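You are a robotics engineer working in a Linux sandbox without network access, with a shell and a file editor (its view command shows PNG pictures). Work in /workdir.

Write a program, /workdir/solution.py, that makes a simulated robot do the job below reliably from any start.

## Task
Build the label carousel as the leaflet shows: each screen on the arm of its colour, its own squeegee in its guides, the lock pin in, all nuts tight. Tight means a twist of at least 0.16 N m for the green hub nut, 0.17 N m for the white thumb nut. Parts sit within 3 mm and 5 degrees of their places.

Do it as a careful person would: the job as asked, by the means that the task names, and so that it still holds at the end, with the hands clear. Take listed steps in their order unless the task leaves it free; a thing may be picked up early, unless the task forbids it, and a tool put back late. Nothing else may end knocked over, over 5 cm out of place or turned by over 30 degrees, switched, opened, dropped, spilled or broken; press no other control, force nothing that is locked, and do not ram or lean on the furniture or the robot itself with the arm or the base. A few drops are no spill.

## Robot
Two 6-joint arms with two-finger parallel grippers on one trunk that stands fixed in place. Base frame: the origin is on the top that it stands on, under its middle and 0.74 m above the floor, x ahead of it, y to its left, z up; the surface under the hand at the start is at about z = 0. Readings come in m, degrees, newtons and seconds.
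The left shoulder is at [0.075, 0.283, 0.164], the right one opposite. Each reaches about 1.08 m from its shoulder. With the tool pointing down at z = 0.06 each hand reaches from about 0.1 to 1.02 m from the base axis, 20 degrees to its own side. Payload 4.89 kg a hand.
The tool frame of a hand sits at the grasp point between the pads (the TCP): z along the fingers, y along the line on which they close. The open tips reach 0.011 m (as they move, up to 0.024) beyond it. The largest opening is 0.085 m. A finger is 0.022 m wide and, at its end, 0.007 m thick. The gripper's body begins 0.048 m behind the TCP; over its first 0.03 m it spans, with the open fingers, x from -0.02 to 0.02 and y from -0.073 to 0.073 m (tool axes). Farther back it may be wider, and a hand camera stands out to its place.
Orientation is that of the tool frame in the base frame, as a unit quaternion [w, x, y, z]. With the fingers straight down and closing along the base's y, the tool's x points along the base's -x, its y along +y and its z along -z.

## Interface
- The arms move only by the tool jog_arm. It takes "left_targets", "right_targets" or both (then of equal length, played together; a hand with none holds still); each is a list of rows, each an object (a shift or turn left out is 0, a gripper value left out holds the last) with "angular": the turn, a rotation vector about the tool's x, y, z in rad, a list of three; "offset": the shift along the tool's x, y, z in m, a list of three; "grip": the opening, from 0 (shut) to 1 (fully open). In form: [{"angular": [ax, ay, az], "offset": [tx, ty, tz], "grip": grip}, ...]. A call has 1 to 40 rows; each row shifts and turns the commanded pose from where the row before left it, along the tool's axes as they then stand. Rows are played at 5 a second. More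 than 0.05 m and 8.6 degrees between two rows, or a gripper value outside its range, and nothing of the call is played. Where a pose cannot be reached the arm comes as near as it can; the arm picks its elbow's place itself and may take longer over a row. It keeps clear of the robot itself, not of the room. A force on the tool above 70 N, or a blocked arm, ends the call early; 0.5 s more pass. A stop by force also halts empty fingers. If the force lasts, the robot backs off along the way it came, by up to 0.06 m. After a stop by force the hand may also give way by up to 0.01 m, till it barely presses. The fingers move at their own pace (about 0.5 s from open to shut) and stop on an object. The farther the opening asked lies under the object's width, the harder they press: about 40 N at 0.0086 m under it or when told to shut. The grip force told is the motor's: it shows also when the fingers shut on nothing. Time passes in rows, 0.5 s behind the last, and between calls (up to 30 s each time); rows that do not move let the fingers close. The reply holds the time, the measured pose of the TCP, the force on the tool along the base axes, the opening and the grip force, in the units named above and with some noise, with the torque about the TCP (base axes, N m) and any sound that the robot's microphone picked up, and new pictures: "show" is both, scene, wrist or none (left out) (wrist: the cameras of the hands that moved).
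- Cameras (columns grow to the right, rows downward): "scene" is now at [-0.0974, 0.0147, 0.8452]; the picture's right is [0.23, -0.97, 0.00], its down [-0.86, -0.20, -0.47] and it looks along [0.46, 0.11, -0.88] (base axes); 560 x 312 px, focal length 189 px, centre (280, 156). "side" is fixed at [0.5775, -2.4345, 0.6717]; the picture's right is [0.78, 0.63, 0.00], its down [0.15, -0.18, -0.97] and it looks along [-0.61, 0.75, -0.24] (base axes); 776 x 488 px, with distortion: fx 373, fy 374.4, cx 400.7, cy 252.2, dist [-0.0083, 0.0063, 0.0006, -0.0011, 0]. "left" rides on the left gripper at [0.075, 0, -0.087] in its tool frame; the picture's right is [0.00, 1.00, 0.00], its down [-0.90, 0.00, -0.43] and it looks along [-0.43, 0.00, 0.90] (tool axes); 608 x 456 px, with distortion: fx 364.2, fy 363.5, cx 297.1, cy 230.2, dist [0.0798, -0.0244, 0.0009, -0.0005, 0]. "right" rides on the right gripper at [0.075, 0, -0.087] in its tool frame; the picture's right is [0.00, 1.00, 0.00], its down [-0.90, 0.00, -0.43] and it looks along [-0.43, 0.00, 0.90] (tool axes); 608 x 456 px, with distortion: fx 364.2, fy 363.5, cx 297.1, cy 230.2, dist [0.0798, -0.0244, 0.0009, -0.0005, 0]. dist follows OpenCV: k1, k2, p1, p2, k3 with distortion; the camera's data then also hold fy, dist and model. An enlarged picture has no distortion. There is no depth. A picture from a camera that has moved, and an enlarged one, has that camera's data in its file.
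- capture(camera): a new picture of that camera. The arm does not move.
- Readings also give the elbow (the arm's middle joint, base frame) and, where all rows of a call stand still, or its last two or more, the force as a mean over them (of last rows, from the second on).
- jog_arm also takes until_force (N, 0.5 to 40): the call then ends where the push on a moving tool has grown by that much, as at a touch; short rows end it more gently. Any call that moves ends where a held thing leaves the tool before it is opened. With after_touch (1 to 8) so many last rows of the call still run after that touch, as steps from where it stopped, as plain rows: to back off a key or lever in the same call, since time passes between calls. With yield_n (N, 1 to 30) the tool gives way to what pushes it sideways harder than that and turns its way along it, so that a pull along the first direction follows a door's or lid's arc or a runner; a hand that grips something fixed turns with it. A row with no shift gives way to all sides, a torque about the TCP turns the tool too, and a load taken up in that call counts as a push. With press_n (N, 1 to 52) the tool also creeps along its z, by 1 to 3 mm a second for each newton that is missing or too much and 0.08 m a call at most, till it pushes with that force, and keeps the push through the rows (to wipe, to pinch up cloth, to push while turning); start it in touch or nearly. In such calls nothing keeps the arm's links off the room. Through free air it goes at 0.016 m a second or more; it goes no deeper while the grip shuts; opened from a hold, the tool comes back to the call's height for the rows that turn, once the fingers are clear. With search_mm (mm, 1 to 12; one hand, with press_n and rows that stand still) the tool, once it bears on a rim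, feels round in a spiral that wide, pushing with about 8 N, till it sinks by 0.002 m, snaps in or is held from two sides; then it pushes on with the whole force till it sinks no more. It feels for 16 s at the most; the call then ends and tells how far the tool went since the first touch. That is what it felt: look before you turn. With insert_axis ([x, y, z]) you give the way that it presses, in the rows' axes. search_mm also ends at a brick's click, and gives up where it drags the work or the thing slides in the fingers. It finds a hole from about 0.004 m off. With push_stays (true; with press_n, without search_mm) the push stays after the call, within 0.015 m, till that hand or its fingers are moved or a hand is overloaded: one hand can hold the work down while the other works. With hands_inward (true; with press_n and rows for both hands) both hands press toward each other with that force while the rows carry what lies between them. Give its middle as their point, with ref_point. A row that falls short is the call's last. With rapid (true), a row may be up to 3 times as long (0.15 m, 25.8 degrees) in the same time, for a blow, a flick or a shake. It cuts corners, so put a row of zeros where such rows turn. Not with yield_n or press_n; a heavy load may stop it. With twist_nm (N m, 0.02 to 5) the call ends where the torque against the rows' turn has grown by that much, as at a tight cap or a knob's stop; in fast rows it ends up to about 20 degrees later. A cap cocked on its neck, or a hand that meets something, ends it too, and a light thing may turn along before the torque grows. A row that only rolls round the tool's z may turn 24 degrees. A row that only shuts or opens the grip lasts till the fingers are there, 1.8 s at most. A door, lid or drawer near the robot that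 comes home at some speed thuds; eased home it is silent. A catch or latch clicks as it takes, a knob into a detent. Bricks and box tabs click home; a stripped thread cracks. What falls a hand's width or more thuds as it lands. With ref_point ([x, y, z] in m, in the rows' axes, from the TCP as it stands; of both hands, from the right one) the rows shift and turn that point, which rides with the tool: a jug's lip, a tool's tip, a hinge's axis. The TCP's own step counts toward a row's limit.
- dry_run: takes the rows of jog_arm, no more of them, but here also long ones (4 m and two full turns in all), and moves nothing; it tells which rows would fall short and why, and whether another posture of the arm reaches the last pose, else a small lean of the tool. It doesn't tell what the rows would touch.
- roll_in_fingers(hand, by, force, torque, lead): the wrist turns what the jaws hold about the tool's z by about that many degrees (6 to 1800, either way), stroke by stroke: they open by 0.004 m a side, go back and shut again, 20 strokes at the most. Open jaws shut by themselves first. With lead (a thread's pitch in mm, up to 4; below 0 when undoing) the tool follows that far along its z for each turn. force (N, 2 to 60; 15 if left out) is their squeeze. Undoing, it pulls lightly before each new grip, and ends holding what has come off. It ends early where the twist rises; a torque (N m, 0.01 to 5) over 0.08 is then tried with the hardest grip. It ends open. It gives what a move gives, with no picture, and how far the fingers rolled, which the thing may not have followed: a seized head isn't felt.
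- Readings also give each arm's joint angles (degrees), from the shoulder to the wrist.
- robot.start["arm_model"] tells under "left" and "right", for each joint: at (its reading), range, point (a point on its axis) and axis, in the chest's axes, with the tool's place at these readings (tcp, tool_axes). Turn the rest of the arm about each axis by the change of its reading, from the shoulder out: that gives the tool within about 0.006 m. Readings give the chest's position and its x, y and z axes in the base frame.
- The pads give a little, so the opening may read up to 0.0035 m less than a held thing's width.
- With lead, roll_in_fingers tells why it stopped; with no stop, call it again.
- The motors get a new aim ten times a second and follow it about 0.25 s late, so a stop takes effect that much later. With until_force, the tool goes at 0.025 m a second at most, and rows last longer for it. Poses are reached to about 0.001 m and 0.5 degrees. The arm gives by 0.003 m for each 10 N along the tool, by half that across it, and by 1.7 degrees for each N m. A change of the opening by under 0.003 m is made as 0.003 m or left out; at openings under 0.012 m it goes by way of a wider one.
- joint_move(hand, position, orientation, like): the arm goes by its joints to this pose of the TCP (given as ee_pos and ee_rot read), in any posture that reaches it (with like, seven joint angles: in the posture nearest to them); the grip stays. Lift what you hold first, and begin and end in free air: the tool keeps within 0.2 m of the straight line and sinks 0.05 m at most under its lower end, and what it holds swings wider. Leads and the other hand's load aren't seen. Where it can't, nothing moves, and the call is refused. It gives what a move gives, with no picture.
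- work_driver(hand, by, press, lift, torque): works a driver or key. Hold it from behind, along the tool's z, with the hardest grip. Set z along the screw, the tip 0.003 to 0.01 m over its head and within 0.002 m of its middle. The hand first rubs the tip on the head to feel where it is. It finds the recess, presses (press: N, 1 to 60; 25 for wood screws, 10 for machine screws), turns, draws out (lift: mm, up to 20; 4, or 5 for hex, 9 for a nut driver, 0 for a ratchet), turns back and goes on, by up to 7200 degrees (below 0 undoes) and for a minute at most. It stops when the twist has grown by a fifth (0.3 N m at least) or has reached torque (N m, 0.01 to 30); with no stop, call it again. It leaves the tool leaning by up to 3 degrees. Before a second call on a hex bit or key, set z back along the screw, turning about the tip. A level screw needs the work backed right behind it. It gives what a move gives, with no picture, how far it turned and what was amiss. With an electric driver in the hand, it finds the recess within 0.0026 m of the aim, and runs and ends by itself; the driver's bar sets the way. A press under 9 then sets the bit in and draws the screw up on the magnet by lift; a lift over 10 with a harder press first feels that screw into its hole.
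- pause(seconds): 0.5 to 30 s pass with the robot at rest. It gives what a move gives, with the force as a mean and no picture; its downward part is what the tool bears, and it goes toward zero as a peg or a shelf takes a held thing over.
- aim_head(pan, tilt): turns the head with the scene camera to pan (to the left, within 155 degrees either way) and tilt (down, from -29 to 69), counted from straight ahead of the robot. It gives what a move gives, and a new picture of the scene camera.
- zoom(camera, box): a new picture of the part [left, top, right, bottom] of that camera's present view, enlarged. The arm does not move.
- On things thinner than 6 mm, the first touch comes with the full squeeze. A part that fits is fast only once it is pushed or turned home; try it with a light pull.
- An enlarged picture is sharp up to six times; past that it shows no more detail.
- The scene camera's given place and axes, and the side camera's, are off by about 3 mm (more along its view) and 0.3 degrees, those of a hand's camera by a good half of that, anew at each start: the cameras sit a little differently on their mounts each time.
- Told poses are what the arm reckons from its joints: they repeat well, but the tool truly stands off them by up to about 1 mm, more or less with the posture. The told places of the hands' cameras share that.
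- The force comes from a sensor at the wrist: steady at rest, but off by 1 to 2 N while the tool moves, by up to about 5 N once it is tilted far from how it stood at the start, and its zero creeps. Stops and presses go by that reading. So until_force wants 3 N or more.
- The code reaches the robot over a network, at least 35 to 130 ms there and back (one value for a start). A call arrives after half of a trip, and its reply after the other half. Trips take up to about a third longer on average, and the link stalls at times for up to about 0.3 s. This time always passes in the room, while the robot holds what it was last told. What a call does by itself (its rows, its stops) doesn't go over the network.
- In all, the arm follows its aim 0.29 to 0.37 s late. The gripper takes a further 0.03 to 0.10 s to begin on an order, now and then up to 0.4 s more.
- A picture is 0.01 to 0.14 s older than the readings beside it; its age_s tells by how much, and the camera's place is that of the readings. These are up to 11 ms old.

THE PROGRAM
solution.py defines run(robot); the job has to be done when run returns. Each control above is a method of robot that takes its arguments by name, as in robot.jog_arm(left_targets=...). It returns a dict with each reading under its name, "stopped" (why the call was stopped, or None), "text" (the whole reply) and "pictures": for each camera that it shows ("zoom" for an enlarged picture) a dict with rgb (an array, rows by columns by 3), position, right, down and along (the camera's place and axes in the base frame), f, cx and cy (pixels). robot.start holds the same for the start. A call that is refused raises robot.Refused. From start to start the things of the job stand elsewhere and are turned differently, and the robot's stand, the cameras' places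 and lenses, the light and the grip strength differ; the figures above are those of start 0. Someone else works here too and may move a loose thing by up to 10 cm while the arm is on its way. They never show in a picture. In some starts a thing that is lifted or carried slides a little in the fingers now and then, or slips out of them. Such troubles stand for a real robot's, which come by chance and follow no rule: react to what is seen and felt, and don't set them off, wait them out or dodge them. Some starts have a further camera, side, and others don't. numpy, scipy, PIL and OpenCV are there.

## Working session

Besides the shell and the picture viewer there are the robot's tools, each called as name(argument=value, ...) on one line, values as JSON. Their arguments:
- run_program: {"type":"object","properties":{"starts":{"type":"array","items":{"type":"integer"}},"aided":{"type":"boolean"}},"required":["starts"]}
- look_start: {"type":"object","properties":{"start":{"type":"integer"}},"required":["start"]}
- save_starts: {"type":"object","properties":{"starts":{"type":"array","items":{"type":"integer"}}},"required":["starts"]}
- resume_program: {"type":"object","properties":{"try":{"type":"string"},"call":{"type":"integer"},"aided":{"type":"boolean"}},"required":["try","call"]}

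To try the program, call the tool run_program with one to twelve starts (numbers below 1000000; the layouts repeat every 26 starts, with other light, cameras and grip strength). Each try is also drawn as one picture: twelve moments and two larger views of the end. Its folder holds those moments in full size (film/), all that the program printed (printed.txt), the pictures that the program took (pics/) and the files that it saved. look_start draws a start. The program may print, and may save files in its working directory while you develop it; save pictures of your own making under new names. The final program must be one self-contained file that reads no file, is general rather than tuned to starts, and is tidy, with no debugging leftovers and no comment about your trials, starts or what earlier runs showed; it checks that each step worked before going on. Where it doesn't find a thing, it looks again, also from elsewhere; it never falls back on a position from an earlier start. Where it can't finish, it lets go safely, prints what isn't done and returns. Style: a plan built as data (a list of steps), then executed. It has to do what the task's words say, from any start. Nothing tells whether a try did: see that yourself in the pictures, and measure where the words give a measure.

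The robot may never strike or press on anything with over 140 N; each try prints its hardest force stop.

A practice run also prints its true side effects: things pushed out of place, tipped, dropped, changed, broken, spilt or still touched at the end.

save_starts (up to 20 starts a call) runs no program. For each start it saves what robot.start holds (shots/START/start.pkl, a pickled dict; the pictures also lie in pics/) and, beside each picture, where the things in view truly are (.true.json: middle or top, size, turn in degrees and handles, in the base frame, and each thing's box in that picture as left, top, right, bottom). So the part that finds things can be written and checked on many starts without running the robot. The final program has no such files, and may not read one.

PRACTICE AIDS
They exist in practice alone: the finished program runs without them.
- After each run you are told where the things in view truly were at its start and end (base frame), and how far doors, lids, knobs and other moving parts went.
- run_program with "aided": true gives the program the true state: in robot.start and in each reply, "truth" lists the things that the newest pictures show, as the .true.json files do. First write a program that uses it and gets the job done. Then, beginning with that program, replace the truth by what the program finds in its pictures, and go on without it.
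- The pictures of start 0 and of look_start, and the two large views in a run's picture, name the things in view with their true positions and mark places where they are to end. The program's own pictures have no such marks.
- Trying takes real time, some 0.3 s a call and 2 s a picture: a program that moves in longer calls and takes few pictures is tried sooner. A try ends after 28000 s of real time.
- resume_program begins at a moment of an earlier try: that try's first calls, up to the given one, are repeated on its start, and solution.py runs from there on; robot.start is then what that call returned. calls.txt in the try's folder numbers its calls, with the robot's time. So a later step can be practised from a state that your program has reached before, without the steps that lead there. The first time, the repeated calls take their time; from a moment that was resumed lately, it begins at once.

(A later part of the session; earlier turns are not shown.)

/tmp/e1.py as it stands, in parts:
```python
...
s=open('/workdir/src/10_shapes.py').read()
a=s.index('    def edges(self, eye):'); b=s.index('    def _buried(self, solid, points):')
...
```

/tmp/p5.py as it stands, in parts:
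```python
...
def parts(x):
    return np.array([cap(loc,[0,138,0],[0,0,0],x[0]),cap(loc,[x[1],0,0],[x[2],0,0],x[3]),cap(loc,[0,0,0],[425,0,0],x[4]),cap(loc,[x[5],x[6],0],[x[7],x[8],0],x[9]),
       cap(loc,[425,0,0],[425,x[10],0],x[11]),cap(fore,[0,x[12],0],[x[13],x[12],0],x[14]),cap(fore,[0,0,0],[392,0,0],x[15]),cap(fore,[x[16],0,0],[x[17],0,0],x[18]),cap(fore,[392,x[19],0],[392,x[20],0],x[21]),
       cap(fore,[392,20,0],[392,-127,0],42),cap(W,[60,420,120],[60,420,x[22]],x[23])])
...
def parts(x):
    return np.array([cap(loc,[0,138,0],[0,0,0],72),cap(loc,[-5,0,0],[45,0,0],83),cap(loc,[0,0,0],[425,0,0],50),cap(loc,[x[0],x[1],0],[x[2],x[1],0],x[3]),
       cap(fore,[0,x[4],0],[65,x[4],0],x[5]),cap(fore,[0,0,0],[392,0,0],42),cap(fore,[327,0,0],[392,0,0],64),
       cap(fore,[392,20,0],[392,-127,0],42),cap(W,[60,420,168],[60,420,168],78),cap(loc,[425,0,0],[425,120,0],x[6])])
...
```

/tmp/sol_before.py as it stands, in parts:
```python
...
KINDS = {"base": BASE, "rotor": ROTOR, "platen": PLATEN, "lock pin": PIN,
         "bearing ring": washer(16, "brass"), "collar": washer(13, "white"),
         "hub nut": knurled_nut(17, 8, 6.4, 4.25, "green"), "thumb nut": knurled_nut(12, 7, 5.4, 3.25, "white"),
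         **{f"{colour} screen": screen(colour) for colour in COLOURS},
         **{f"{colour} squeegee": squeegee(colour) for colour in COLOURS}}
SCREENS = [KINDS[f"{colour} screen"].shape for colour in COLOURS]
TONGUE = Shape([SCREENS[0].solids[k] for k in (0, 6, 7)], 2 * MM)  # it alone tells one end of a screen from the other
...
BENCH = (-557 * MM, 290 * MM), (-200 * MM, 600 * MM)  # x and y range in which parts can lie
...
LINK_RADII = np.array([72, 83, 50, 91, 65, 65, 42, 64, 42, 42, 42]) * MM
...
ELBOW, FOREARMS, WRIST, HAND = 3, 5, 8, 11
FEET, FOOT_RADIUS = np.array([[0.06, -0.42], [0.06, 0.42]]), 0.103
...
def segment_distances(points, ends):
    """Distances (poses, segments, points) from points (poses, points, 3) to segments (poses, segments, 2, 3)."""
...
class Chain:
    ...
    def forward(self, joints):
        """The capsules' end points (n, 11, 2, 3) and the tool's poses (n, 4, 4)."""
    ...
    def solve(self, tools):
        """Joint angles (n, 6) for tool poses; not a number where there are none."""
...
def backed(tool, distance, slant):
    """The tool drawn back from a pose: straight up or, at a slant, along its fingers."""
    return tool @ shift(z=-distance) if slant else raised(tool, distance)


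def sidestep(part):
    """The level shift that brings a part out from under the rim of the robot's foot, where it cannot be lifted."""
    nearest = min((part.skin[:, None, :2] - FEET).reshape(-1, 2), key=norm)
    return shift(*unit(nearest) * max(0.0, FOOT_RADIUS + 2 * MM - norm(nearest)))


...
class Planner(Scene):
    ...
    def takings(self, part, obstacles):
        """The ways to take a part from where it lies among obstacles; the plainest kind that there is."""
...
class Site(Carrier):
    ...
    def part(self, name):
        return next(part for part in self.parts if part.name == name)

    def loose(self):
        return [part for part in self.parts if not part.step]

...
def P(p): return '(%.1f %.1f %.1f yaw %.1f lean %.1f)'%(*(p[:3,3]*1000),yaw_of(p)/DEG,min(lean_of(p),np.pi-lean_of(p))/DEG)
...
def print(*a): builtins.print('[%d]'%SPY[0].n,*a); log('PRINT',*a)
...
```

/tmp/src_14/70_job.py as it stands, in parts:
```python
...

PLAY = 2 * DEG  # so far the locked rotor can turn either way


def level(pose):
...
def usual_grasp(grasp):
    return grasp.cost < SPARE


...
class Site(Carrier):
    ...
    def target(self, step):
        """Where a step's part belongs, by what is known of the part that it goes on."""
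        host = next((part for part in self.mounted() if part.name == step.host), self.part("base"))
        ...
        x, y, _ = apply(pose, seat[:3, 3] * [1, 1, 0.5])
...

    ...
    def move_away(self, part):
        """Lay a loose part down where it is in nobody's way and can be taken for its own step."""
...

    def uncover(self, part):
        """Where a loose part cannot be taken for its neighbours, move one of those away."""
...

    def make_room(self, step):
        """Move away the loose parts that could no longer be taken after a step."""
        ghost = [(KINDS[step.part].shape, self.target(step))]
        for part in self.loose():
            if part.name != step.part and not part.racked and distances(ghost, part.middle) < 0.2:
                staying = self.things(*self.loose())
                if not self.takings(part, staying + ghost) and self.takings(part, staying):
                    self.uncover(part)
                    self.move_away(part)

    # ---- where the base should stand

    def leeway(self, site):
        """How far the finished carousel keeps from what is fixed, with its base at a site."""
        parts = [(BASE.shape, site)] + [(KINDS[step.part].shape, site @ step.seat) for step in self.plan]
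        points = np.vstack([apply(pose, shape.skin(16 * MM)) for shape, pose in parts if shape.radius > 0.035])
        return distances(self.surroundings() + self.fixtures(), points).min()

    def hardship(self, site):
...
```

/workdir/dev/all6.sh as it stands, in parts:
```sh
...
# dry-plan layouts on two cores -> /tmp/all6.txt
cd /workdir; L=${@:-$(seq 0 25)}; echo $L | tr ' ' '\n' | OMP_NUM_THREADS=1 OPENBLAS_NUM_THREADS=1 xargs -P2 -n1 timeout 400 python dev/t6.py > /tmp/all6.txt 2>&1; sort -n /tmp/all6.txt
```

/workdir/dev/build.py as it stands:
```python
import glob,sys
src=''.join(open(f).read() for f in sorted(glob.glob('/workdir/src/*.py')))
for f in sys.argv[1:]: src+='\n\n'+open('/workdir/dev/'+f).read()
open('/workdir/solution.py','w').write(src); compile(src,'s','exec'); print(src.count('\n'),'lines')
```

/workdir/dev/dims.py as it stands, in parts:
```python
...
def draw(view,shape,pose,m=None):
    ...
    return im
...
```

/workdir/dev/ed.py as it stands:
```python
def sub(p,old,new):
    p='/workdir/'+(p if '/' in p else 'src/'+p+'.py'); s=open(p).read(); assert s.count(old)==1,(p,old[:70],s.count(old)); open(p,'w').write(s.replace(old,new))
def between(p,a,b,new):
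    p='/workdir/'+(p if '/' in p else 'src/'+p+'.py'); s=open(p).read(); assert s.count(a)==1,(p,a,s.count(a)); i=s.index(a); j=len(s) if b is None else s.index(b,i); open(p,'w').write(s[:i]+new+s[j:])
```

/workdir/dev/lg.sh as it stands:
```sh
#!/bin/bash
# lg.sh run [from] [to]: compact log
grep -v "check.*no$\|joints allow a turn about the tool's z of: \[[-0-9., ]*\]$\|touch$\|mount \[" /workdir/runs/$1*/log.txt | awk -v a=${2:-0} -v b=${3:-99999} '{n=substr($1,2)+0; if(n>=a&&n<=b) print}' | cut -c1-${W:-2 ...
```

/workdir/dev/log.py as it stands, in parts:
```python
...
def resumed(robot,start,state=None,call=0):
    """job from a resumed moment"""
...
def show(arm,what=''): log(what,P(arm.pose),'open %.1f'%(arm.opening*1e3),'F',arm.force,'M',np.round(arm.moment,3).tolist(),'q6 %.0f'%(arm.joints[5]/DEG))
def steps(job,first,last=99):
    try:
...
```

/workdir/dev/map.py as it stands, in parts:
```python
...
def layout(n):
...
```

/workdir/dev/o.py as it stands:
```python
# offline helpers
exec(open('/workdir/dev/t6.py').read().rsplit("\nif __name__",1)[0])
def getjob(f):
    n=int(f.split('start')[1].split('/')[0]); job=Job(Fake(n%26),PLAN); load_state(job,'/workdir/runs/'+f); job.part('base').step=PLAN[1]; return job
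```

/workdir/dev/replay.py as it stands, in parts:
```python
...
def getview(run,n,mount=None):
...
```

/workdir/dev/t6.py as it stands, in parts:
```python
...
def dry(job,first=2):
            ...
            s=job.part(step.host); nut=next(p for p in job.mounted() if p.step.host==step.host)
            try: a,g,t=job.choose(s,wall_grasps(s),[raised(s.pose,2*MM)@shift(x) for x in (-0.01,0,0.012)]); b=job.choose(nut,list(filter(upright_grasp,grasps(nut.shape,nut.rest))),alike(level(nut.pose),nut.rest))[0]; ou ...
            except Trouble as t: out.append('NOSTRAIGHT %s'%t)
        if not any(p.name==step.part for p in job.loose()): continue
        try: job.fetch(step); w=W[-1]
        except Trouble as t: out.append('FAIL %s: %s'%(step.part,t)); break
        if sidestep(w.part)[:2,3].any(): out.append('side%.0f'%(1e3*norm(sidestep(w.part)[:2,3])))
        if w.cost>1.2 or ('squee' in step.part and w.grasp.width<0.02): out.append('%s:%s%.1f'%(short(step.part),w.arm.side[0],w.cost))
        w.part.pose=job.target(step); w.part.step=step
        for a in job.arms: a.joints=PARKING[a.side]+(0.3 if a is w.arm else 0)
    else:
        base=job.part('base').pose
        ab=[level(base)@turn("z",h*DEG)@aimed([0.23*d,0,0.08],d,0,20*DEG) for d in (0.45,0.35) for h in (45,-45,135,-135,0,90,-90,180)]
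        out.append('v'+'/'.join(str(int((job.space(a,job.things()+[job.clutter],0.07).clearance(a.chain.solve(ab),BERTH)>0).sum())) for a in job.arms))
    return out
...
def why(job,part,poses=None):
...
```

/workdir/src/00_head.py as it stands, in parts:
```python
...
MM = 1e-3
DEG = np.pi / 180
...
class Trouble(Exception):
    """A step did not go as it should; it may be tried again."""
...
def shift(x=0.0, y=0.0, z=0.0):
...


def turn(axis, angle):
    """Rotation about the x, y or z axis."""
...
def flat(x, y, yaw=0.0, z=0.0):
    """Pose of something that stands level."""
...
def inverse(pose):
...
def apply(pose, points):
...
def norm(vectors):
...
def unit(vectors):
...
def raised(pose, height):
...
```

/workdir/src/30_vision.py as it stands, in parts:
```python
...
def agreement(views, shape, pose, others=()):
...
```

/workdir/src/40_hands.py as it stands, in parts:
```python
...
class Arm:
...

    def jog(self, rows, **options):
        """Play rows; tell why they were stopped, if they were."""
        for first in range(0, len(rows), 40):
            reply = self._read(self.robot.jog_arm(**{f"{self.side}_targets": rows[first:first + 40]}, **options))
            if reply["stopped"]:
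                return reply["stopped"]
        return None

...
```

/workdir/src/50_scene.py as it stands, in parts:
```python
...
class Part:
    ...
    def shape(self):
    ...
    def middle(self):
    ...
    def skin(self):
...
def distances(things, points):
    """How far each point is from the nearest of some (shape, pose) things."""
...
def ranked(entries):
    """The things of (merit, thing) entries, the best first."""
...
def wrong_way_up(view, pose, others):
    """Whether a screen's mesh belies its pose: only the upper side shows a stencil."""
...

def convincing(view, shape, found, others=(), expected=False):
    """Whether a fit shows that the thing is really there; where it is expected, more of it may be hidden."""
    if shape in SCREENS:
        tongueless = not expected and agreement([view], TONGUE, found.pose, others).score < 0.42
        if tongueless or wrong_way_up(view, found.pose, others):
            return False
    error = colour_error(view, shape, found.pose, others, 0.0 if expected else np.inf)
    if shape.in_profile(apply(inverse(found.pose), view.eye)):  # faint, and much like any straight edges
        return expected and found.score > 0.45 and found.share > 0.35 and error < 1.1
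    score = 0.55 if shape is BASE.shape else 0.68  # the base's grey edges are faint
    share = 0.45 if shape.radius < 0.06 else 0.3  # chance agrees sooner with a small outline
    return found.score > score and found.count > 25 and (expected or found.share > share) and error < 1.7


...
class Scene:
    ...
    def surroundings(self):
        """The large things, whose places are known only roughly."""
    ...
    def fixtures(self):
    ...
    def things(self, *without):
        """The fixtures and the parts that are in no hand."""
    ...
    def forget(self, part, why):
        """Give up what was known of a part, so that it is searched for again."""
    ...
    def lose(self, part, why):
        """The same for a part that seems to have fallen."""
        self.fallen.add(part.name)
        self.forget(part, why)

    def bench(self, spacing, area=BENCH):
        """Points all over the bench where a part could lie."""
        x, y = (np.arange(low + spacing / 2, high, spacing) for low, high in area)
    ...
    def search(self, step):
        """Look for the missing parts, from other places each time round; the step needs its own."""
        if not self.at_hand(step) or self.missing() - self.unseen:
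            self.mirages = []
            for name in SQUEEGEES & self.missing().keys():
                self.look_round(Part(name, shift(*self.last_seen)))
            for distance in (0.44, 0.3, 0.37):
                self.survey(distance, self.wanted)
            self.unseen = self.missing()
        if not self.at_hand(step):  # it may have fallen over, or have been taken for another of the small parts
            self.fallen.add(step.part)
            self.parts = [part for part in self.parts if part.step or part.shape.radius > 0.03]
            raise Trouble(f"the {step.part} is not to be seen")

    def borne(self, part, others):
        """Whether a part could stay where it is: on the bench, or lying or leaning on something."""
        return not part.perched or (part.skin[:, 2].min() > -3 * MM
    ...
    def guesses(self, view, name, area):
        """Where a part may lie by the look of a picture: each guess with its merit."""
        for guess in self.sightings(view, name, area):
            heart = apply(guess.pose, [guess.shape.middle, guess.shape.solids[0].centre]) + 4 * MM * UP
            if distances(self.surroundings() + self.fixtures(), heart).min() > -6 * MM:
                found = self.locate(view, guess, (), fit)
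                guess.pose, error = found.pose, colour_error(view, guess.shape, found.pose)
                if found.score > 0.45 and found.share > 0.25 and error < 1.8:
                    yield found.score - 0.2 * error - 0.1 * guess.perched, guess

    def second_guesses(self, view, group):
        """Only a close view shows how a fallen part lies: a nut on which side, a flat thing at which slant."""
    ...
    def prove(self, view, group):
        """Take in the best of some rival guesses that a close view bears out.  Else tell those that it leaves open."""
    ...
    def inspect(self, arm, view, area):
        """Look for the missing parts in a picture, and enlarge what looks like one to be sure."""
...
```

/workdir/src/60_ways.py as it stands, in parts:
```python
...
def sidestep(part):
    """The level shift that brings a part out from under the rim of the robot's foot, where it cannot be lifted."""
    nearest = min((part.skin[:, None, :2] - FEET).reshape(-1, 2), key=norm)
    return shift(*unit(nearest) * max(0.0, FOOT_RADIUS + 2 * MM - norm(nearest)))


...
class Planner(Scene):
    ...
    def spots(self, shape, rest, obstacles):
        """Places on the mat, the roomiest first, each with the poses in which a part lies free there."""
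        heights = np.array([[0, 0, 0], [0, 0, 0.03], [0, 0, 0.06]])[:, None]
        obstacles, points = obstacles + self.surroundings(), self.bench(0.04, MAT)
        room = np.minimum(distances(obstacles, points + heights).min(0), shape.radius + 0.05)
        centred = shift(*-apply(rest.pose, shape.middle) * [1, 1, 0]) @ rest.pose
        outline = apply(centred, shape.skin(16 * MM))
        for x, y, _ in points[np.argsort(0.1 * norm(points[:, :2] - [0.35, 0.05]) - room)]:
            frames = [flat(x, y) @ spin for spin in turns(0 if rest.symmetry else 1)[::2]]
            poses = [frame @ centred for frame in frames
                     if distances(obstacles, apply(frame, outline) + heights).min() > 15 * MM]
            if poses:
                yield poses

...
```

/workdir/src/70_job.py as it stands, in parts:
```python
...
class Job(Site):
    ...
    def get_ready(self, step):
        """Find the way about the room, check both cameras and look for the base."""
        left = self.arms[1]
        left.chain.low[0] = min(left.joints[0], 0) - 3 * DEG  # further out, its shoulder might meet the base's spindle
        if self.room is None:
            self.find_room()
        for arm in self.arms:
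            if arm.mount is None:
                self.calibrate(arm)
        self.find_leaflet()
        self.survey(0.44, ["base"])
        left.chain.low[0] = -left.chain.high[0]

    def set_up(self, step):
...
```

View /tmp/m.png

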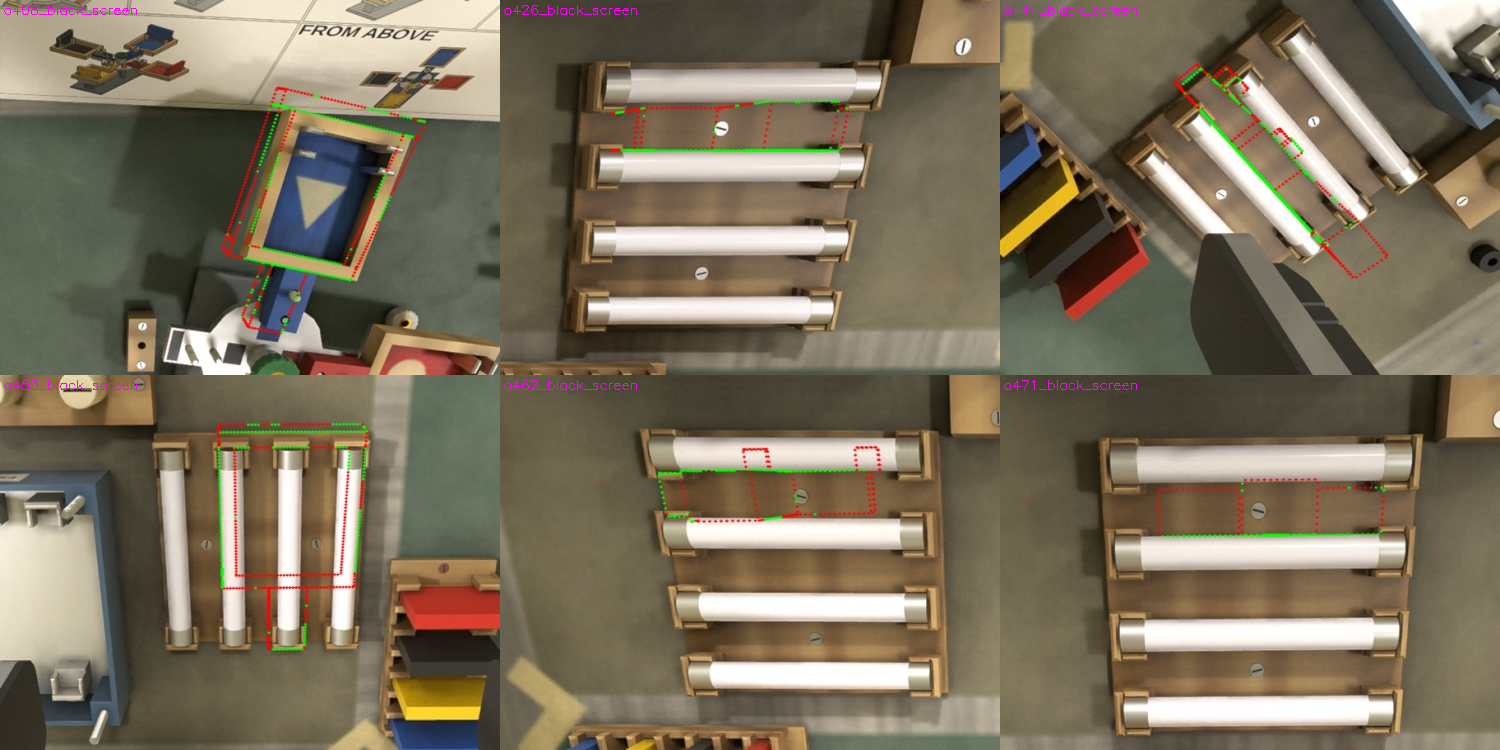

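```bash
cd /workdir && cat > /tmp/e4.py <<'E'
exec(open('/workdir/dev/ed.py').read())
sub('50_scene','''def convincing(view''','''def edge_on(view, shape, pose):
    """Whether a screen is seen by its edge, so that any two straight lines could be taken for it."""
    return shape in SCREENS and abs(unit(view.eye - apply(pose, shape.middle)) @ pose[:3, 2]) < 0.4


def convincing(view''')
sub('50_scene','''        tongueless = not expected and agreement([view], TONGUE, found.pose, others).score < 0.42
        if tongueless or wrong_way_up(view, found.pose, others):
''','''        unsure = edge_on(view, shape, found.pose) or agreement([view], TONGUE, found.pose, others).score < 0.42
        if (unsure and not expected) or wrong_way_up(view, found.pose, others):
''')
sub('50_scene','''            if distances(self.surroundings() + self.fixtures(), heart).min() > -6 * MM:
''','''            free = distances(self.surroundings() + self.fixtures(), heart).min() > -6 * MM
            if free and not edge_on(view, guess.shape, guess.pose):
''')
# shoulder guard
sub('40_hands','''    def jog(self, rows, **options):''','''    def rein(self, tight):
        """Keep the shoulder from swinging further outward over the bench, or let it do so again."""
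        held = max(self.chain.low[0], min(self.joints[0], 0) - 3 * DEG)
        self.chain.low[0] = held if tight else -self.chain.high[0]

    def jog(self, rows, **options):''')
sub('70_job','''        left = self.arms[1]
        left.chain.low[0] = min(left.joints[0], 0) - 3 * DEG  # further out, its shoulder might meet the base's spindle
''','''        self.arms[1].rein(True)  # its shoulder might meet the base's spindle
''')
sub('70_job','''        left.chain.low[0] = -left.chain.high[0]
''','''        self.arms[1].rein(False)
''')
sub('50_scene','''        self.fallen.add(part.name)
        self.forget(part, why)
''','''        self.fallen.add(part.name)
        if part.shape.radius > 0.07 and norm(part.middle[:2] - FEET[1]) < 0.35:  # it may stand up in the shoulder's way
            self.arms[1].rein(True)
        self.forget(part, why)
''')
sub('50_scene','''            raise Trouble(f"the {step.part} is not to be seen")

    def borne''','''            raise Trouble(f"the {step.part} is not to be seen")
        self.arms[1].rein(False)

    def borne''')
sub('60_ways','''        outline = apply(centred, shape.skin(16 * MM))
''','''        outline = apply(centred, np.vstack([shape.skin(16 * MM), shape.centres]))
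''')
E
python /tmp/e4.py; cat > /tmp/p3.py <<'E'
exec(open("/workdir/dev/o.py").read())
job=getjob('051_start201/state_12.pkl'); s=job.part('black screen'); job.parts.remove(s); job.fallen.add(s.name)
v=getview('051_start201',398); area=apply(job.room, [[*corner, 0] for corner in zip(*BENCH)])[:, :2]
c=getview('051_start201',399); arm=job.arms[1]; arm.look=lambda p:c; t=time.time()
job.inspect(arm,v,area); s=job.part('black screen'); print(time.time()-t,P(s.pose),sidestep(s)[:3,3]*1e3)
print(arm.chain.solve(v.d['tool'])/DEG)
print(len(job.takings(s,job.things(s)))); why(job,s); print(dry(job,12))
E
python /tmp/p3.py
```

```text
15.497297048568726 (270.1 457.1 -18.6 yaw -174.1 lean 38.2) [31.38  6.66  0.  ]
[[ -27.54  -58.72  128.6    93.02   97.02 -164.14]]
0
   right {'noIK/noIK': 100, 'range/noIK': 2, 'ROBO-61/noIK': 1, 'ROBO-66/noIK': 1, 'ROBO-9/ROBO-9': 2, 'ROBO-40/ROBO-42': 1, 'ROBO-11/ROBO-11': 2, 'ROBO-3+ROBO-61/noIK': 1, 'ROBO-19+ROBO-66/noIK': 1, 'ROBO-9+ROBO-11/ROBO-9+ROBO-11': 2, 'ROBO-16+ROBO-43/ROBO-14+ROBO-42': 1, 'ROBO-33+ROBO-40+arms-7/ROBO-11+ROBO-42': 1, 'ROBO-57+ROBO-43+arms-35/ROBO-28+ROBO-42+arms-3': 1}
   left {'ok/ok': 17, 'redS-5/ok': 1, 'ROBO-9/ok': 1, 'redS-6/ok': 1, 'arms-9/ok': 2, 'noIK/noIK': 4, 'redS-4/ok': 1, 'redS-32/ok': 2, 'redS-10/ok': 1, 'ROBO-10/ok': 4, 'redS-16/ok': 1, 'redS-12/ok': 2, 'yelS-13/ok': 2, 'redS-25/ok': 1, 'range/range': 7, 'range/arms-40': 2, 'range/arms-30': 2, 'range/arms-20': 2, 'range/arms-73': 2, 'arms-19/arms-15': 1, 'arms-67/arms-44': 2, 'arms-18/arms-15': 1, 'arms-74/arms-60': 2, 'arms-20/arms-15': 1}
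['h0.53 l24', 'FAIL black screen: thumb nut cannot be reached']
```

```bash
cd /workdir && cat > /tmp/e5.py <<'E'
exec(open('/workdir/dev/ed.py').read())
sub('60_ways','''    nearest = min((part.skin[:, None, :2] - FEET).reshape(-1, 2), key=norm)
''','''    nearest = min((part.skin[part.skin[:, 2] < 45 * MM, None, :2] - FEET).reshape(-1, 2), key=norm, default=np.ones(2))
''')
E
python /tmp/e5.py; cat > /tmp/p3.py <<'E'
exec(open("/workdir/dev/o.py").read())
job=getjob('051_start201/state_12.pkl'); s=job.part('black screen'); job.parts.remove(s); job.fallen.add(s.name)
c=getview('051_start201',399); g=Part(s.name,flat(0.2912,0.465,-171.2*DEG))
job.prove(c,ranked(job.second_guesses(c,[g]))[:2]); s=job.part('black screen'); print(P(s.pose),sidestep(s)[:3,3]*1e3)
for cost,arm,g,pose in sorted(job.takings(s,job.things(s)),key=lambda e:e[0]):
    tool=pose@g.tool; out=[]
    for h in (0,0.035,0.07):
        top=backed(tool,h,g.slant); q=arm.chain.solve(top); links=arm.chain.forward(q)[0][:,:ELBOW]
        out.append((segment_distances(apply(top@inverse(tool),s.skin)[None],links)[0].min(1)-LINK_RADII[:ELBOW])*1e3)
    print('%.2f'%cost,arm.side,P(tool),g.slant,'q1 %.0f'%(q[0,0]/DEG),np.round(out).tolist())
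print(dry(job,12))
E
python /tmp/p3.py
```

```text
(270.0 457.1 -18.5 yaw -174.0 lean 38.3) [0. 0. 0.]
0.47 left (235.7 456.9 43.9 yaw -172.5 lean 26.5) False q1 -43 [[5.0, 16.0, 118.0], [-16.0, 3.0, 94.0], [-28.0, -1.0, 75.0]]
0.66 left (236.4 456.8 41.1 yaw -174.0 lean 38.3) False q1 -38 [[10.0, 23.0, 118.0], [-12.0, 11.0, 94.0], [-23.0, 7.0, 75.0]]
0.66 left (242.0 457.6 39.0 yaw -172.5 lean 26.5) False q1 -42 [[6.0, 17.0, 118.0], [-16.0, 4.0, 94.0], [-27.0, 0.0, 75.0]]
0.85 left (242.7 457.5 36.2 yaw -174.0 lean 38.3) False q1 -37 [[10.0, 24.0, 117.0], [-11.0, 12.0, 93.0], [-22.0, 8.0, 74.0]]
0.95 left (249.0 458.3 33.5 yaw -172.5 lean 26.5) False q1 -41 [[7.0, 19.0, 118.0], [-15.0, 6.0, 94.0], [-26.0, 2.0, 75.0]]
['h0.53 l24', '<tn l1.8>', '<tn l0.7>', '<tn r0.2>', 'FAIL thumb nut: thumb nut cannot be reached']
```

```bash
cd /workdir && cat > /tmp/p4.py <<'E'
exec(open("/workdir/dev/o.py").read())
job=getjob('051_start201/state_12.pkl')
for p in job.parts: print(p.name,P(p.pose),bool(p.step))
cv2.imwrite('/tmp/m.png',draw(job,1.0))
print(dry(job,12))
for p in job.loose():
    if p.name=='thumb nut':
        T=job.takings(p,job.things(p)); print(P(p.pose),len(T),[('%.1f'%c,a.side,g.slant,P(po@g.tool)) for c,a,g,po in T[:4]]); why(job,p)
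E
python /tmp/p4.py | cut -c1-900
```

```text
red squeegee (449.1 280.6 6.0 yaw -0.1 lean 0.0) False
black squeegee (483.1 280.6 6.0 yaw -0.1 lean 0.0) False
yellow squeegee (517.1 280.5 6.0 yaw -0.1 lean 0.0) False
blue squeegee (551.1 280.5 6.0 yaw -0.1 lean 0.0) False
collar (410.6 574.4 74.0 yaw 37.2 lean 0.2) True
platen (283.2 593.2 46.0 yaw -8.6 lean 0.3) True
bearing ring (410.9 575.4 46.0 yaw 37.0 lean 0.3) True
lock pin (381.4 552.7 62.0 yaw 36.9 lean 0.3) True
black screen (402.5 396.7 -0.4 yaw -170.8 lean 0.1) False
base (410.5 574.8 0.1 yaw 171.8 lean 0.3) True
hub nut (410.4 573.8 82.5 yaw 171.7 lean 0.4) True
thumb nut (418.3 433.3 -0.0 yaw -0.0 lean 0.0) False
thumb nut (186.8 479.3 -0.0 yaw -0.0 lean 0.0) False
thumb nut (285.9 468.4 -0.0 yaw 0.0 lean 0.0) False
thumb nut (179.1 290.8 -0.0 yaw 0.0 lean 0.0) False
yellow screen (410.6 574.8 63.7 yaw 172.0 lean 1.8) True
blue screen (410.0 574.9 65.1 yaw -8.3 lean 3.5) True
red screen (410.7 574.8 66.5 yaw -98.2 lean 4.7) True
rotor (410.3 574.5 54.5 yaw 171.7 lean 1.3) True
['h0.53 l24', '<blaS l1.9/>', '<tn l1.8>', '<tn l0.7>', '<tn r0.2>', 'FAIL thumb nut: thumb nut cannot be reached']
(418.3 433.3 -0.0 yaw -0.0 lean 0.0) 0 []
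   right {'noIK/noIK': 72, 'redS-17/ok': 5, 'redS-14/ok': 4, 'redS-19/ok': 2, 'redS-13/ok': 6, 'redS-25/ok': 2, 'redS-12/ok': 2, 'redS-18/ok': 1, 'redS-16/range': 2, 'redS-4/redS-1': 1, 'redS-14/redS-0': 2, 'redS-14/redS-2': 4, 'redS-13/redS-2': 2, 'redS-10/redS-2': 1, 'redQ-2+redS-17/ok': 1, 'fix-19+redS-24/ok': 1, 'tn-1+redS-14/range': 2, 'fix-10+redQ-2+redS-18/ok': 1, 'fix-19+redS-24+TABL-14/ok': 1, 'ROBO-0+tn-1+redS-14/redS-2': 2, 'fix-2+yelQ-3+redS-10/redS-2': 1, 'ROBO-30+redS-17/ROBO-24+redS-2': 2, 'ROBO-42+redS-25/ROBO-34+redS-3': 2, 'ROBO-22+redS-17/ROBO-16+redS-3': 2}
   left {'redS-14/ok': 2, 'redS-19/ok': 2, 'redS-13/ok': 8, 'redS-12/ok': 4, 'redS-11/ok': 2, 'redS-17/ok': 3, 'range/noIK': 2, 'redS-10/ok': 2, 'redS-18/ok': 1, 'range/range': 8, 'redS-6/redS-2': 2, 'redS-4/redS-1': 1, 'redS-14/redS-0': 2, 'redS-12/redS-3': 2, 'redS-14/redS-2': 4, 'redS-19/redS-2': 4, 'redS-20/redS-1': 2, 'redS-16/redS-2': 2, 'redS-19/redS-3': 2, 'redS-17/redS-2': 2, 'redS-13/redS-3': 2, 'redS-15/redS-2': 2, 'redS-13/redS-2': 2, 'redS-17/redS-3': 2}
```

View /tmp/m.png

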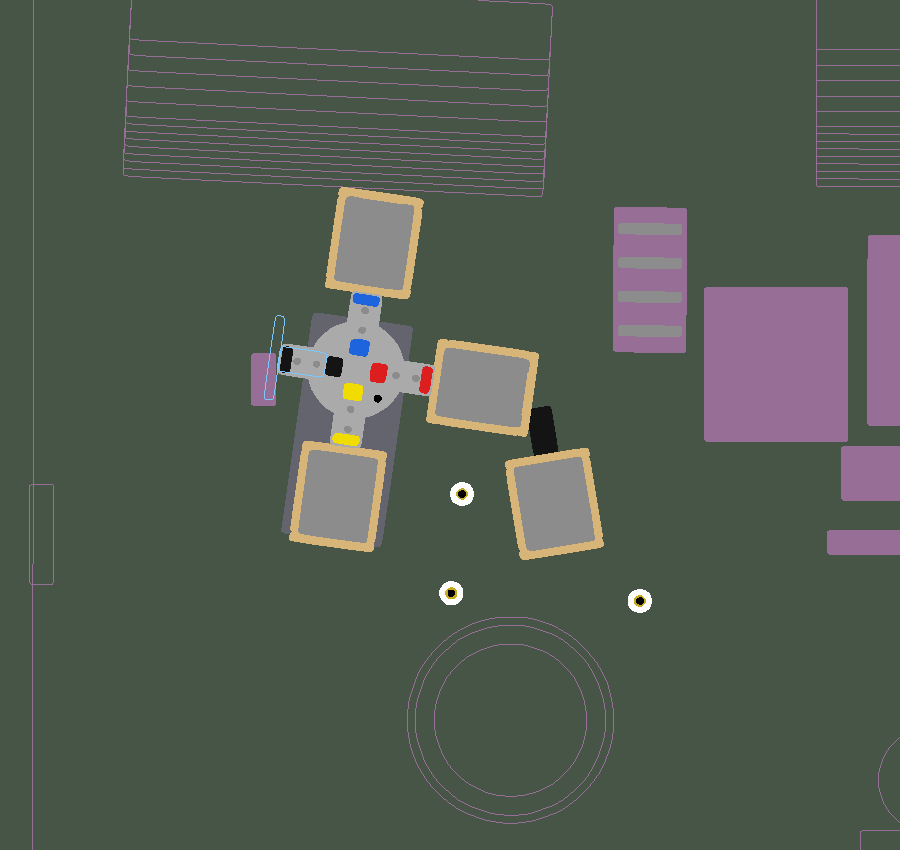

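```bash
cd /workdir && cat > /tmp/e6.py <<'E'
exec(open('/workdir/dev/ed.py').read())
between('70_job','    def make_room(self, step):','    # ---- where the base should stand','''    def trouble(self, part, obstacles):
        """How hard a part is to take: 0 with a usual grasp, 1 with a spare one, 2 at a slant, 3 not at all."""
        return min((2 if grasp.slant else int(not usual_grasp(grasp))
                    for _, _, grasp, _ in self.takings(part, obstacles)), default=3)

    def make_room(self, step):
        """Move away the loose parts that would be harder to take after a step, even if its part swings and sags."""
        ghosts = [(KINDS[step.part].shape, raised(self.target(step), sag) @ turn("z", swing))
                  for sag, swing in ((0, 0), (-SAG, -PLAY), (-SAG, PLAY))]
        for part in self.loose():
            if part.name != step.part and not part.racked and distances(ghosts, part.middle) < 0.2:
                staying = self.things(*self.loose())
                after = self.trouble(part, staying + ghosts)
                if after and after > self.trouble(part, staying):
                    self.uncover(part)
                    self.move_away(part)

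''')
sub('70_job','PLAY = 2 * DEG  # so far the locked rotor can turn either way\n','PLAY = 2 * DEG  # so far the locked rotor can turn either way\nSAG = 8 * MM  # so far a screen hangs down until its nut is tight\n')
sub('70_job','def trouble(self','def awkwardness(self'); 
s=open('/workdir/src/70_job.py').read().replace('self.trouble(','self.awkwardness('); open('/workdir/src/70_job.py','w').write(s)
sub('dev/t6.py',"        w.part.pose=job.target(step); w.part.step=step\n","        w.part.pose=job.target(step); w.part.step=step\n        if 'screen' in step.part: w.part.pose=w.part.pose@shift(0.06)@turn('y',4.5*DEG)@shift(-0.06)\n        if step.part=='thumb nut': h=job.part(step.host); h.pose=w.part.pose@inverse(step.seat)@h.step.seat\n")
E
python /tmp/e6.py; cat dev/all6.sh; nproc; time bash dev/all6.sh 2>&1 | sort -n | cut -c1-260
```

```text
#!/bin/bash
# dry-plan layouts on two cores -> /tmp/all6.txt
cd /workdir; L=${@:-$(seq 0 25)}; echo $L | tr ' ' '\n' | OMP_NUM_THREADS=1 OPENBLAS_NUM_THREADS=1 xargs -P2 -n1 timeout 400 python dev/t6.py > /tmp/all6.txt 2>&1; sort -n /tmp/all6.txt
2
                               ~~~~^^^^^^^^^^^^^^^^^^^^^^^^^^^^^^^^^^^^^^^^^^^^^^^^^^^^
                     ~~~^^^^^
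    print(n,' '.join(dry(job)),'%.0fs'%(time.time()-t),flush=True)
    s=job.part(step.host); nut=next(p for p in job.mounted() if p.step.host==step.host)
  File "/workdir/dev/t6.py", line 20, in dry
  File "/workdir/dev/t6.py", line 56, in <module>
0 h0.52 l37 <locpin l2.6> locpin:l1.8 <redS r0.7> srr srr srr srr v8/14 13s
StopIteration
Traceback (most recent call last):
1 h0.52 l41 <locpin r2.1> locpin:r1.6 <blaS r0.2> <tn l0.0> <redS r1.8> <tn r0.1> <tn r0.5> srr srr srr srr v10/8 18s
2 h0.55 l35 <hubnut l0.1> <locpin l2.7> locpin:r1.8 <redS l1.0> blaS:l1.7 sll sll sll sll v4/12 13s
3 h0.52 l37 <locpin r1.6> locpin:l1.8 <tn r0.0> side22 srr srr srr srr v8/14 14s
4 h0.52 l25 <tn r0.0> locpin:r2.2 redS:r1.2 srr srr srr srr v7/14 12s
5 h0.52 l34 <pla r1.8 side21> <locpin r1.7> locpin:r1.8 <blaS l0.1> <tn r0.6> srr srr srr srr v8/14 15s
6 <locpin r1.6> <blaS r0.4> <tn r0.0> DRAGr[ 89. -26.  -5.] h0.52 l30 <redS r2.7 side30> locpin:r1.7 <tn l2.3> srr srr srr srr v8/0 38s
7 h0.52 l32 <tn r1.6> <locpin l1.7> locpin:r1.8 redS:l2.8 <tn r0.0> <tn r0.0> sll sll sll sll v5/14 13s
8 h0.52 l25 locpin:r2.2 <hubnut r0.0> <tn l1.1> <tn r0.1> <tn r0.1> sll sll sll sll v2/15 12s
9 h0.52 l35 <yelS l0.0> <locpin r1.8> locpin:r1.7 srr srr srr srr v7/10 14s
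10 h0.52 l31 <locpin l2.1> locpin:r1.8 <hubnut r0.1> <redS l0.8> <blaS r1.9> <tn r0.2> <tn r0.2> sll sll sll sll v4/12 15s
11 h0.52 l34 <locpin l1.7> locpin:r1.9 <redS l2.5> <blaS r0.3> <tn r0.2> sll sll sll sll v6/10 14s
12 h0.52 l39 <locpin r1.6> locpin:r1.8 redS:r2.0 <tn l0.0> srr srr srr srr v8/14 14s
13 <pla r0.1> DRAGr[ 85. -52. -10.] h0.52 l32 <locpin r1.6> locpin:r1.6 side9 redS:r2.4 <tn r0.1> srr srr srr srr v9/1 26s
14 h0.52 l26 <locpin r1.7> locpin:r1.6 <hubnut r0.2> <redS r1.2> <tn r0.2> srr srr srr srr v10/6 14s
15 h0.52 l38 <pla l3.4 side13> <locpin l2.2> locpin:r1.8 <hubnut l0.5> <redS r1.8> yelS:r1.6 <tn r1.9/ side5> sll sll sll sll v6/14 16s
17 h1.09 l19 <pla r2.8 side10> <locpin l3.7> locpin:r1.8 <redS l2.6 side20> sll sll sll sll yelQ:l1.6 v5/10 12s
18 h0.52 l25 <locpin l2.9> <col r1.2> locpin:r2.7 <blaS r1.5> <tn r2.0/ side8> <tn r0.1> sll sll sll sll v0/14 15s
19 h0.52 l24 <pla l2.3> <locpin l2.1> <locpin r1.8> locpin:l1.8 <hubnut r0.1> <tn l0.1> blaS:l1.7 <tn l1.7> <tn l0.9> <tn r0.2> sll sll sll sll v0/15 16s
20 h0.52 l26 <locpin l2.4> locpin:r1.8 <tn l4.6/ side3> <redS l0.8> <tn r0.2> sll sll sll sll v6/10 20s
21 h0.55 l36 <locpin l1.8> locpin:r1.6 <redS l0.8> sll sll sll sll v4/12 9s
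22 h0.52 l39 <locpin l2.6> locpin:r1.8 <blaS r0.2> <redS l2.9> <tn r0.5> srr srr srr srr v8/10 20s
23 h0.52 l37 side5 rot:l1.6 locpin:r2.4 side9 <tn r1.0> srr srr srr srr v8/14 9s
24 h0.52 l40 <pla r1.4> locpin:l2.0 <redS r2.0> <tn r0.6> sll sll sll sll v7/13 12s
25 h0.52 l39 <bluS l0.1> <col r0.7> <locpin l4.5> locpin:l1.9 blaS:l2.4 <tn l3.8/ side6> sll sll sll sll v0/14 12s
real	3m25.703s
user	6m30.437s
sys	0m7.961s
```

```bash
cd /workdir && cat > /tmp/e7.py <<'E'
exec(open('/workdir/dev/ed.py').read())
sub('70_job','''        ghosts = [(KINDS[step.part].shape, raised(self.target(step), sag) @ turn("z", swing))
                  for sag, swing in ((0, 0), (-SAG, -PLAY), (-SAG, PLAY))]
''','''        ghosts = [(KINDS[step.part].shape, self.target(step) @ shift(*off))
                  for off in SAG * np.array([[0, 0, 0], [1, -1, -1], [1, 1, -1]])]
''')
E
python /tmp/e7.py; cat > /tmp/p4.py <<'E'
exec(open("/workdir/dev/o.py").read())
print(Counter(p.name for p in layout(16).parts)['thumb nut'])
print(dry(getjob('051_start201/state_9.pkl'),9))
job=getjob('051_start188/state_2.pkl'); print([(p.name,P(p.pose)) for p in job.parts if p.name in('collar','black screen')])
E
python /tmp/p4.py | cut -c1-900;  time bash dev/all6.sh 2>&1 | sort -n | cut -c1-260 | grep "^[0-9]"
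```

```text
3
['h0.53 l23', '<tn l1.4>', '<blaS r0.5>', '<tn l0.1>', '<tn l0.9>', '<tn r0.2>', 'sll', 'sll', 'sll', 'sll', 'v0/15']
[('black screen', '(300.9 -162.7 0.3 yaw 150.6 lean 0.0)')]
0 h0.52 l37 <locpin l2.6> locpin:l1.8 <redS r0.7> <tn r0.0> srr srr srr srr v8/14 15s
1 h0.52 l41 <locpin r2.1> locpin:r1.6 <blaS r0.2> <tn l0.0> <redS r1.8> <tn r0.1> <tn r0.5> srr srr srr srr v10/8 18s
2 h0.55 l35 <hubnut l0.1> <locpin l2.7> locpin:r1.8 <redS l1.0> blaS:l1.7 sll sll sll sll v4/12 13s
3 h0.52 l37 <locpin r1.6> locpin:l1.8 <tn r0.0> side22 srr srr srr srr v8/14 13s
4 h0.52 l25 <tn r0.0> locpin:r2.2 redS:r1.2 srr srr srr srr v7/14 12s
5 h0.52 l34 <pla r1.8 side21> <locpin r1.7> locpin:r1.8 <blaS l0.1> <tn r0.6> srr srr srr srr v8/14 14s
6 <locpin r1.6> <blaS r0.4> <tn r0.0> DRAGr[ 89. -26.  -5.] h0.52 l30 <redS r2.7 side30> locpin:r1.7 <tn r0.0> srr srr srr srr v8/0 37s
7 h0.52 l32 <tn r1.6> <locpin l1.7> locpin:r1.8 redS:l2.8 <tn r0.0> <tn r0.0> sll sll sll sll v5/14 12s
8 h0.52 l25 locpin:r2.2 <hubnut r0.0> <tn l1.1> <tn r0.1> <tn r0.1> sll sll sll sll v2/15 11s
9 h0.52 l35 <yelS l0.0> <locpin r1.8> locpin:r1.7 srr srr srr srr v7/10 15s
10 h0.52 l31 <locpin l2.1> locpin:r1.8 <hubnut r0.1> <redS l0.8> <tn r0.1> <blaS r1.9> <tn r0.2> sll sll sll sll v4/12 16s
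11 h0.52 l34 <locpin l1.7> locpin:r1.9 <redS l2.5> <blaS r0.3> <tn r0.2> sll sll sll sll v6/10 14s
12 h0.52 l39 <locpin r1.6> locpin:r1.8 redS:r2.0 <tn l0.0> srr srr srr srr v8/14 13s
13 <pla r0.1> DRAGr[ 85. -52. -10.] h0.52 l32 <blaS r0.2> <locpin r1.8> locpin:r1.7 side9 redS:r2.4 <tn r0.1> srr srr srr srr v9/1 33s
14 h0.52 l26 <locpin r1.7> locpin:r1.6 <hubnut r0.2> <redS r1.2> <tn r0.2> srr srr srr srr v10/6 14s
15 h0.52 l38 <pla l3.4 side13> <locpin l2.2> locpin:r1.8 <hubnut l0.5> <redS r1.8> yelS:r1.6 <tn r1.9/ side5> sll sll sll sll v6/14 16s
17 h1.09 l19 <pla r2.8 side10> <locpin l3.7> locpin:r1.8 <redS l2.6 side20> sll sll sll sll yelQ:l1.6 v5/10 12s
18 h0.52 l25 <locpin l2.9> <col r1.2> locpin:r2.7 <blaS r1.5> <tn r2.0/ side8> <tn r0.1> sll sll sll sll v0/14 14s
19 h0.52 l24 <pla l2.3> <locpin l2.1> <locpin r1.8> locpin:l1.8 <hubnut r0.1> <tn l0.1> blaS:l1.7 <tn l1.7> <tn l0.9> <tn r0.2> sll sll sll sll v0/15 16s
20 h0.52 l26 <tn r2.0/ side3> <locpin r2.4> locpin:r1.8 <redS l0.8> <tn r0.1> sll sll sll sll v6/10 19s
21 h0.55 l36 <locpin l1.8> locpin:r1.6 <redS l0.8> sll sll sll sll v4/12 9s
22 h0.52 l39 <locpin l2.6> locpin:r1.8 <blaS r0.2> <redS l2.9> <tn r0.5> srr srr srr srr v8/10 20s
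23 h0.52 l37 side5 rot:l1.6 locpin:r2.4 side9 <tn r1.0> srr srr srr srr v8/14 9s
24 h0.52 l40 <pla r1.4> locpin:l2.0 <redS r2.0> <tn r0.6> sll sll sll sll v7/13 12s
25 h0.52 l39 <bluS l0.1> <col r0.7> <locpin l4.5> locpin:l1.9 blaS:l2.4 <tn l3.8/ side6> sll sll sll sll v0/14 12s
real	3m29.832s
user	6m35.512s
sys	0m7.668s
```

```bash
cd /workdir && cat > dev/x.py <<'E'
def run(robot):
    robot,job=resumed(robot,201,'051_start201/state_12.pkl',394)
    s=job.part('black screen'); s.pose=shift(*job.arms[1].pose[:3,3]-s.middle)@s.pose; show(job.arms[1],'start')
    try: job.lose(s,'gone')
    except Trouble: pass
    robot.cap=(394+120,674+500)
    steps(job,12,12)
E
python dev/build.py log.py x.py && python dev/lint.py | tail -4; cp -r src /tmp/src_15
```

```text
2727 lines
undefined set()
unknown attrs {('self', 'name')}
unused {'run', '_'}
long []
```

resume_program(try="051_start201", call=394)

```text
start 201: the program crashed; ended at 1080 s after 121 calls; force stops 0; side effects: ca screen black is still touched; picture: runs/052_start201/film.png
truly, at the start (base frame, m): carousel base middle [0.35, 0.585, 0.047], turned -98.0 degrees; white platen middle [0.137, 0.579, 0.006], turned -105.0 degrees; brass bearing ring middle [0.629, 0.309, 0.004], turned 152.0 degrees; four-armed rotor middle [0.4, 0.798, 0.017], turned -90.0 degrees; white collar middle [0.537, 0.127, 0.004], turned 16.0 degrees; yellow screen middle [0.525, 0.417, 0.014], turned 0.0 degrees; small yellow squeegee middle [0.517, 0.281, 0.033], turned -90.0 degrees; red screen middle [0.155, 0.713, 0.014], turned 5.0 degrees; small red squeegee middle [0.449, 0.281, 0.033], turned -90.0 degrees; blue screen middle [0.525, 0.703, 0.014], turned 180.0 degrees; small blue squeegee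 middle [0.551, 0.281, 0.033], turned -90.0 degrees; black screen middle [0.3, 0.381, 0.014], turned -81.0 degrees; small black squeegee middle [0.483, 0.281, 0.033], turned -90.0 degrees; orange lock pin middle [0.391, 0.476, 0.007], turned 83.0 degrees; green hub nut middle [0.172, 0.233, 0.008], turned 160.0 degrees; white thumb nut middle [0.419, 0.435, 0.008], turned -110.0 degrees
truly, at the end (base frame, m): carousel base middle [0.35, 0.584, 0.047], turned -98.0 degrees; white platen middle [0.284, 0.594, 0.052], turned 81.0 degrees; brass bearing ring middle [0.411, 0.575, 0.05], turned -113.0 degrees; four-armed rotor middle [0.411, 0.575, 0.071], turned -99.0 degrees; yellow screen middle [0.307, 0.592, 0.076], turned -99.0 degrees; small yellow squeegee middle [0.517, 0.281, 0.033], turned -90.0 degrees; red screen middle [0.393, 0.472, 0.073], turned -10.0 degrees; small red squeegee middle [0.449, 0.281, 0.033], turned -90.0 degrees; blue screen middle [0.513, 0.555, 0.074], turned 78.0 degrees; small blue squeegee middle [0.551, 0.281, 0.033], turned -90.0 degrees; black screen middle [0.132, 0.722, 0.06], turned -60.0 degrees; small black squeegee middle [0.483, 0.281, 0.033], turned -90.0 degrees; orange lock pin middle [0.382, 0.554, 0.063], turned 27.0 degrees; white thumb nut middle [0.419, 0.435, 0.008], turned -110.0 degrees; white thumb nut middle [0.3, 0.471, 0.008], turned 124.0 degrees; white thumb nut middle [0.184, 0.48, 0.008], turned 172.0 degrees
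[435] slide on black screen (rotor): the black screen is not free to be taken
[495] slide on black screen (rotor): the black screen is not where it was
dev cap
```

```bash
cd /workdir; bash dev/lg.sh 052_start201 | grep -v "every row is in reach" | cut -c1-200 | head -70
```

```text
[394 t0 c1] start (357.8 482.0 177.8 yaw -158.9 lean 28.0) open 0.0 F [ 0.2  0.9 -3.3] M [-0.05, 0.23, 0.03] q6 -6
[394 t0 c1] STATE 12
[427 t904 c204]   check black screen (277.9 458.7 -18.1 yaw -174.0 lean 36.0) score 0.87 n 416 col 0.35 OK
[427 t904 c204]   check black screen (277.9 458.7 -18.1 yaw -173.9 lean 36.0) score 0.87 n 417 col 0.35 OK
[427 t904 c211] WAY black screen left cost 0.76 pick (241.2 458.1 43.0 yaw -172.5 lean 24.2) place (419.7 639.0 90.6 yaw 81.8 lean 12.0)
[431 t927 c211]   check black screen (279.2 458.6 -17.4 yaw -174.0 lean 35.9) score 0.91 n 490 col 0.62 OK
[435 t932 c211] PRINT slide on black screen (rotor): the black screen is not free to be taken
[440 t938 c222]   check black screen (279.3 458.4 -17.6 yaw -174.0 lean 35.8) score 0.85 n 486 col 0.40 OK
[440 t938 c222]   check black screen (279.3 458.4 -17.6 yaw -174.0 lean 35.8) score 0.85 n 487 col 0.40 OK
[441 t938 c229]   check thumb nut (285.4 468.6 -0.0 yaw -0.0 lean 0.0) score 0.94 n 123 col 0.70 OK
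[442 t938 c229]   check thumb nut (178.6 290.4 -0.0 yaw 0.0 lean 0.0) score 0.96 n 129 col 0.70 OK
[469 t1006 c233]      > jog_arm {} the left upper arm leant on something, up to 6 N
[476 t1014 c235]   check thumb nut (187.1 477.2 -0.0 yaw -0.0 lean 0.0) score 0.94 n 28 col inf OK
[491 t1032 c238]   check thumb nut (300.0 470.2 -0.0 yaw 0.0 lean 0.0) score 0.96 n 124 col 0.56 OK
[491 t1032 c238] WAY black screen left cost 0.75 pick (242.4 457.5 43.4 yaw -172.7 lean 24.0) place (419.7 639.0 90.6 yaw 81.8 lean 12.0)
[495 t1037 c240] PRINT slide on black screen (rotor): the black screen is not where it was
[500 t1045 c252]   check black screen (321.1 507.1 -3.1 yaw -162.0 lean 12.2) score 0.89 n 505 col 0.59 OK
[500 t1045 c256] WAY black screen left cost 2.75 pick (233.2 433.9 34.1 yaw -155.8 lean 38.1) place (144.7 685.8 31.5 yaw -150.0 lean 30.0)
[504 t1065 c256]   check black screen (322.0 507.6 -2.0 yaw -162.0 lean 11.7) score 0.86 n 348 col 0.22 OK
[515 t1080 c257]   held score 0.86 n 218 change in tool [-0.23 -0.48 -0.03  0.15  0.39 -0.22] opening 8.9
```

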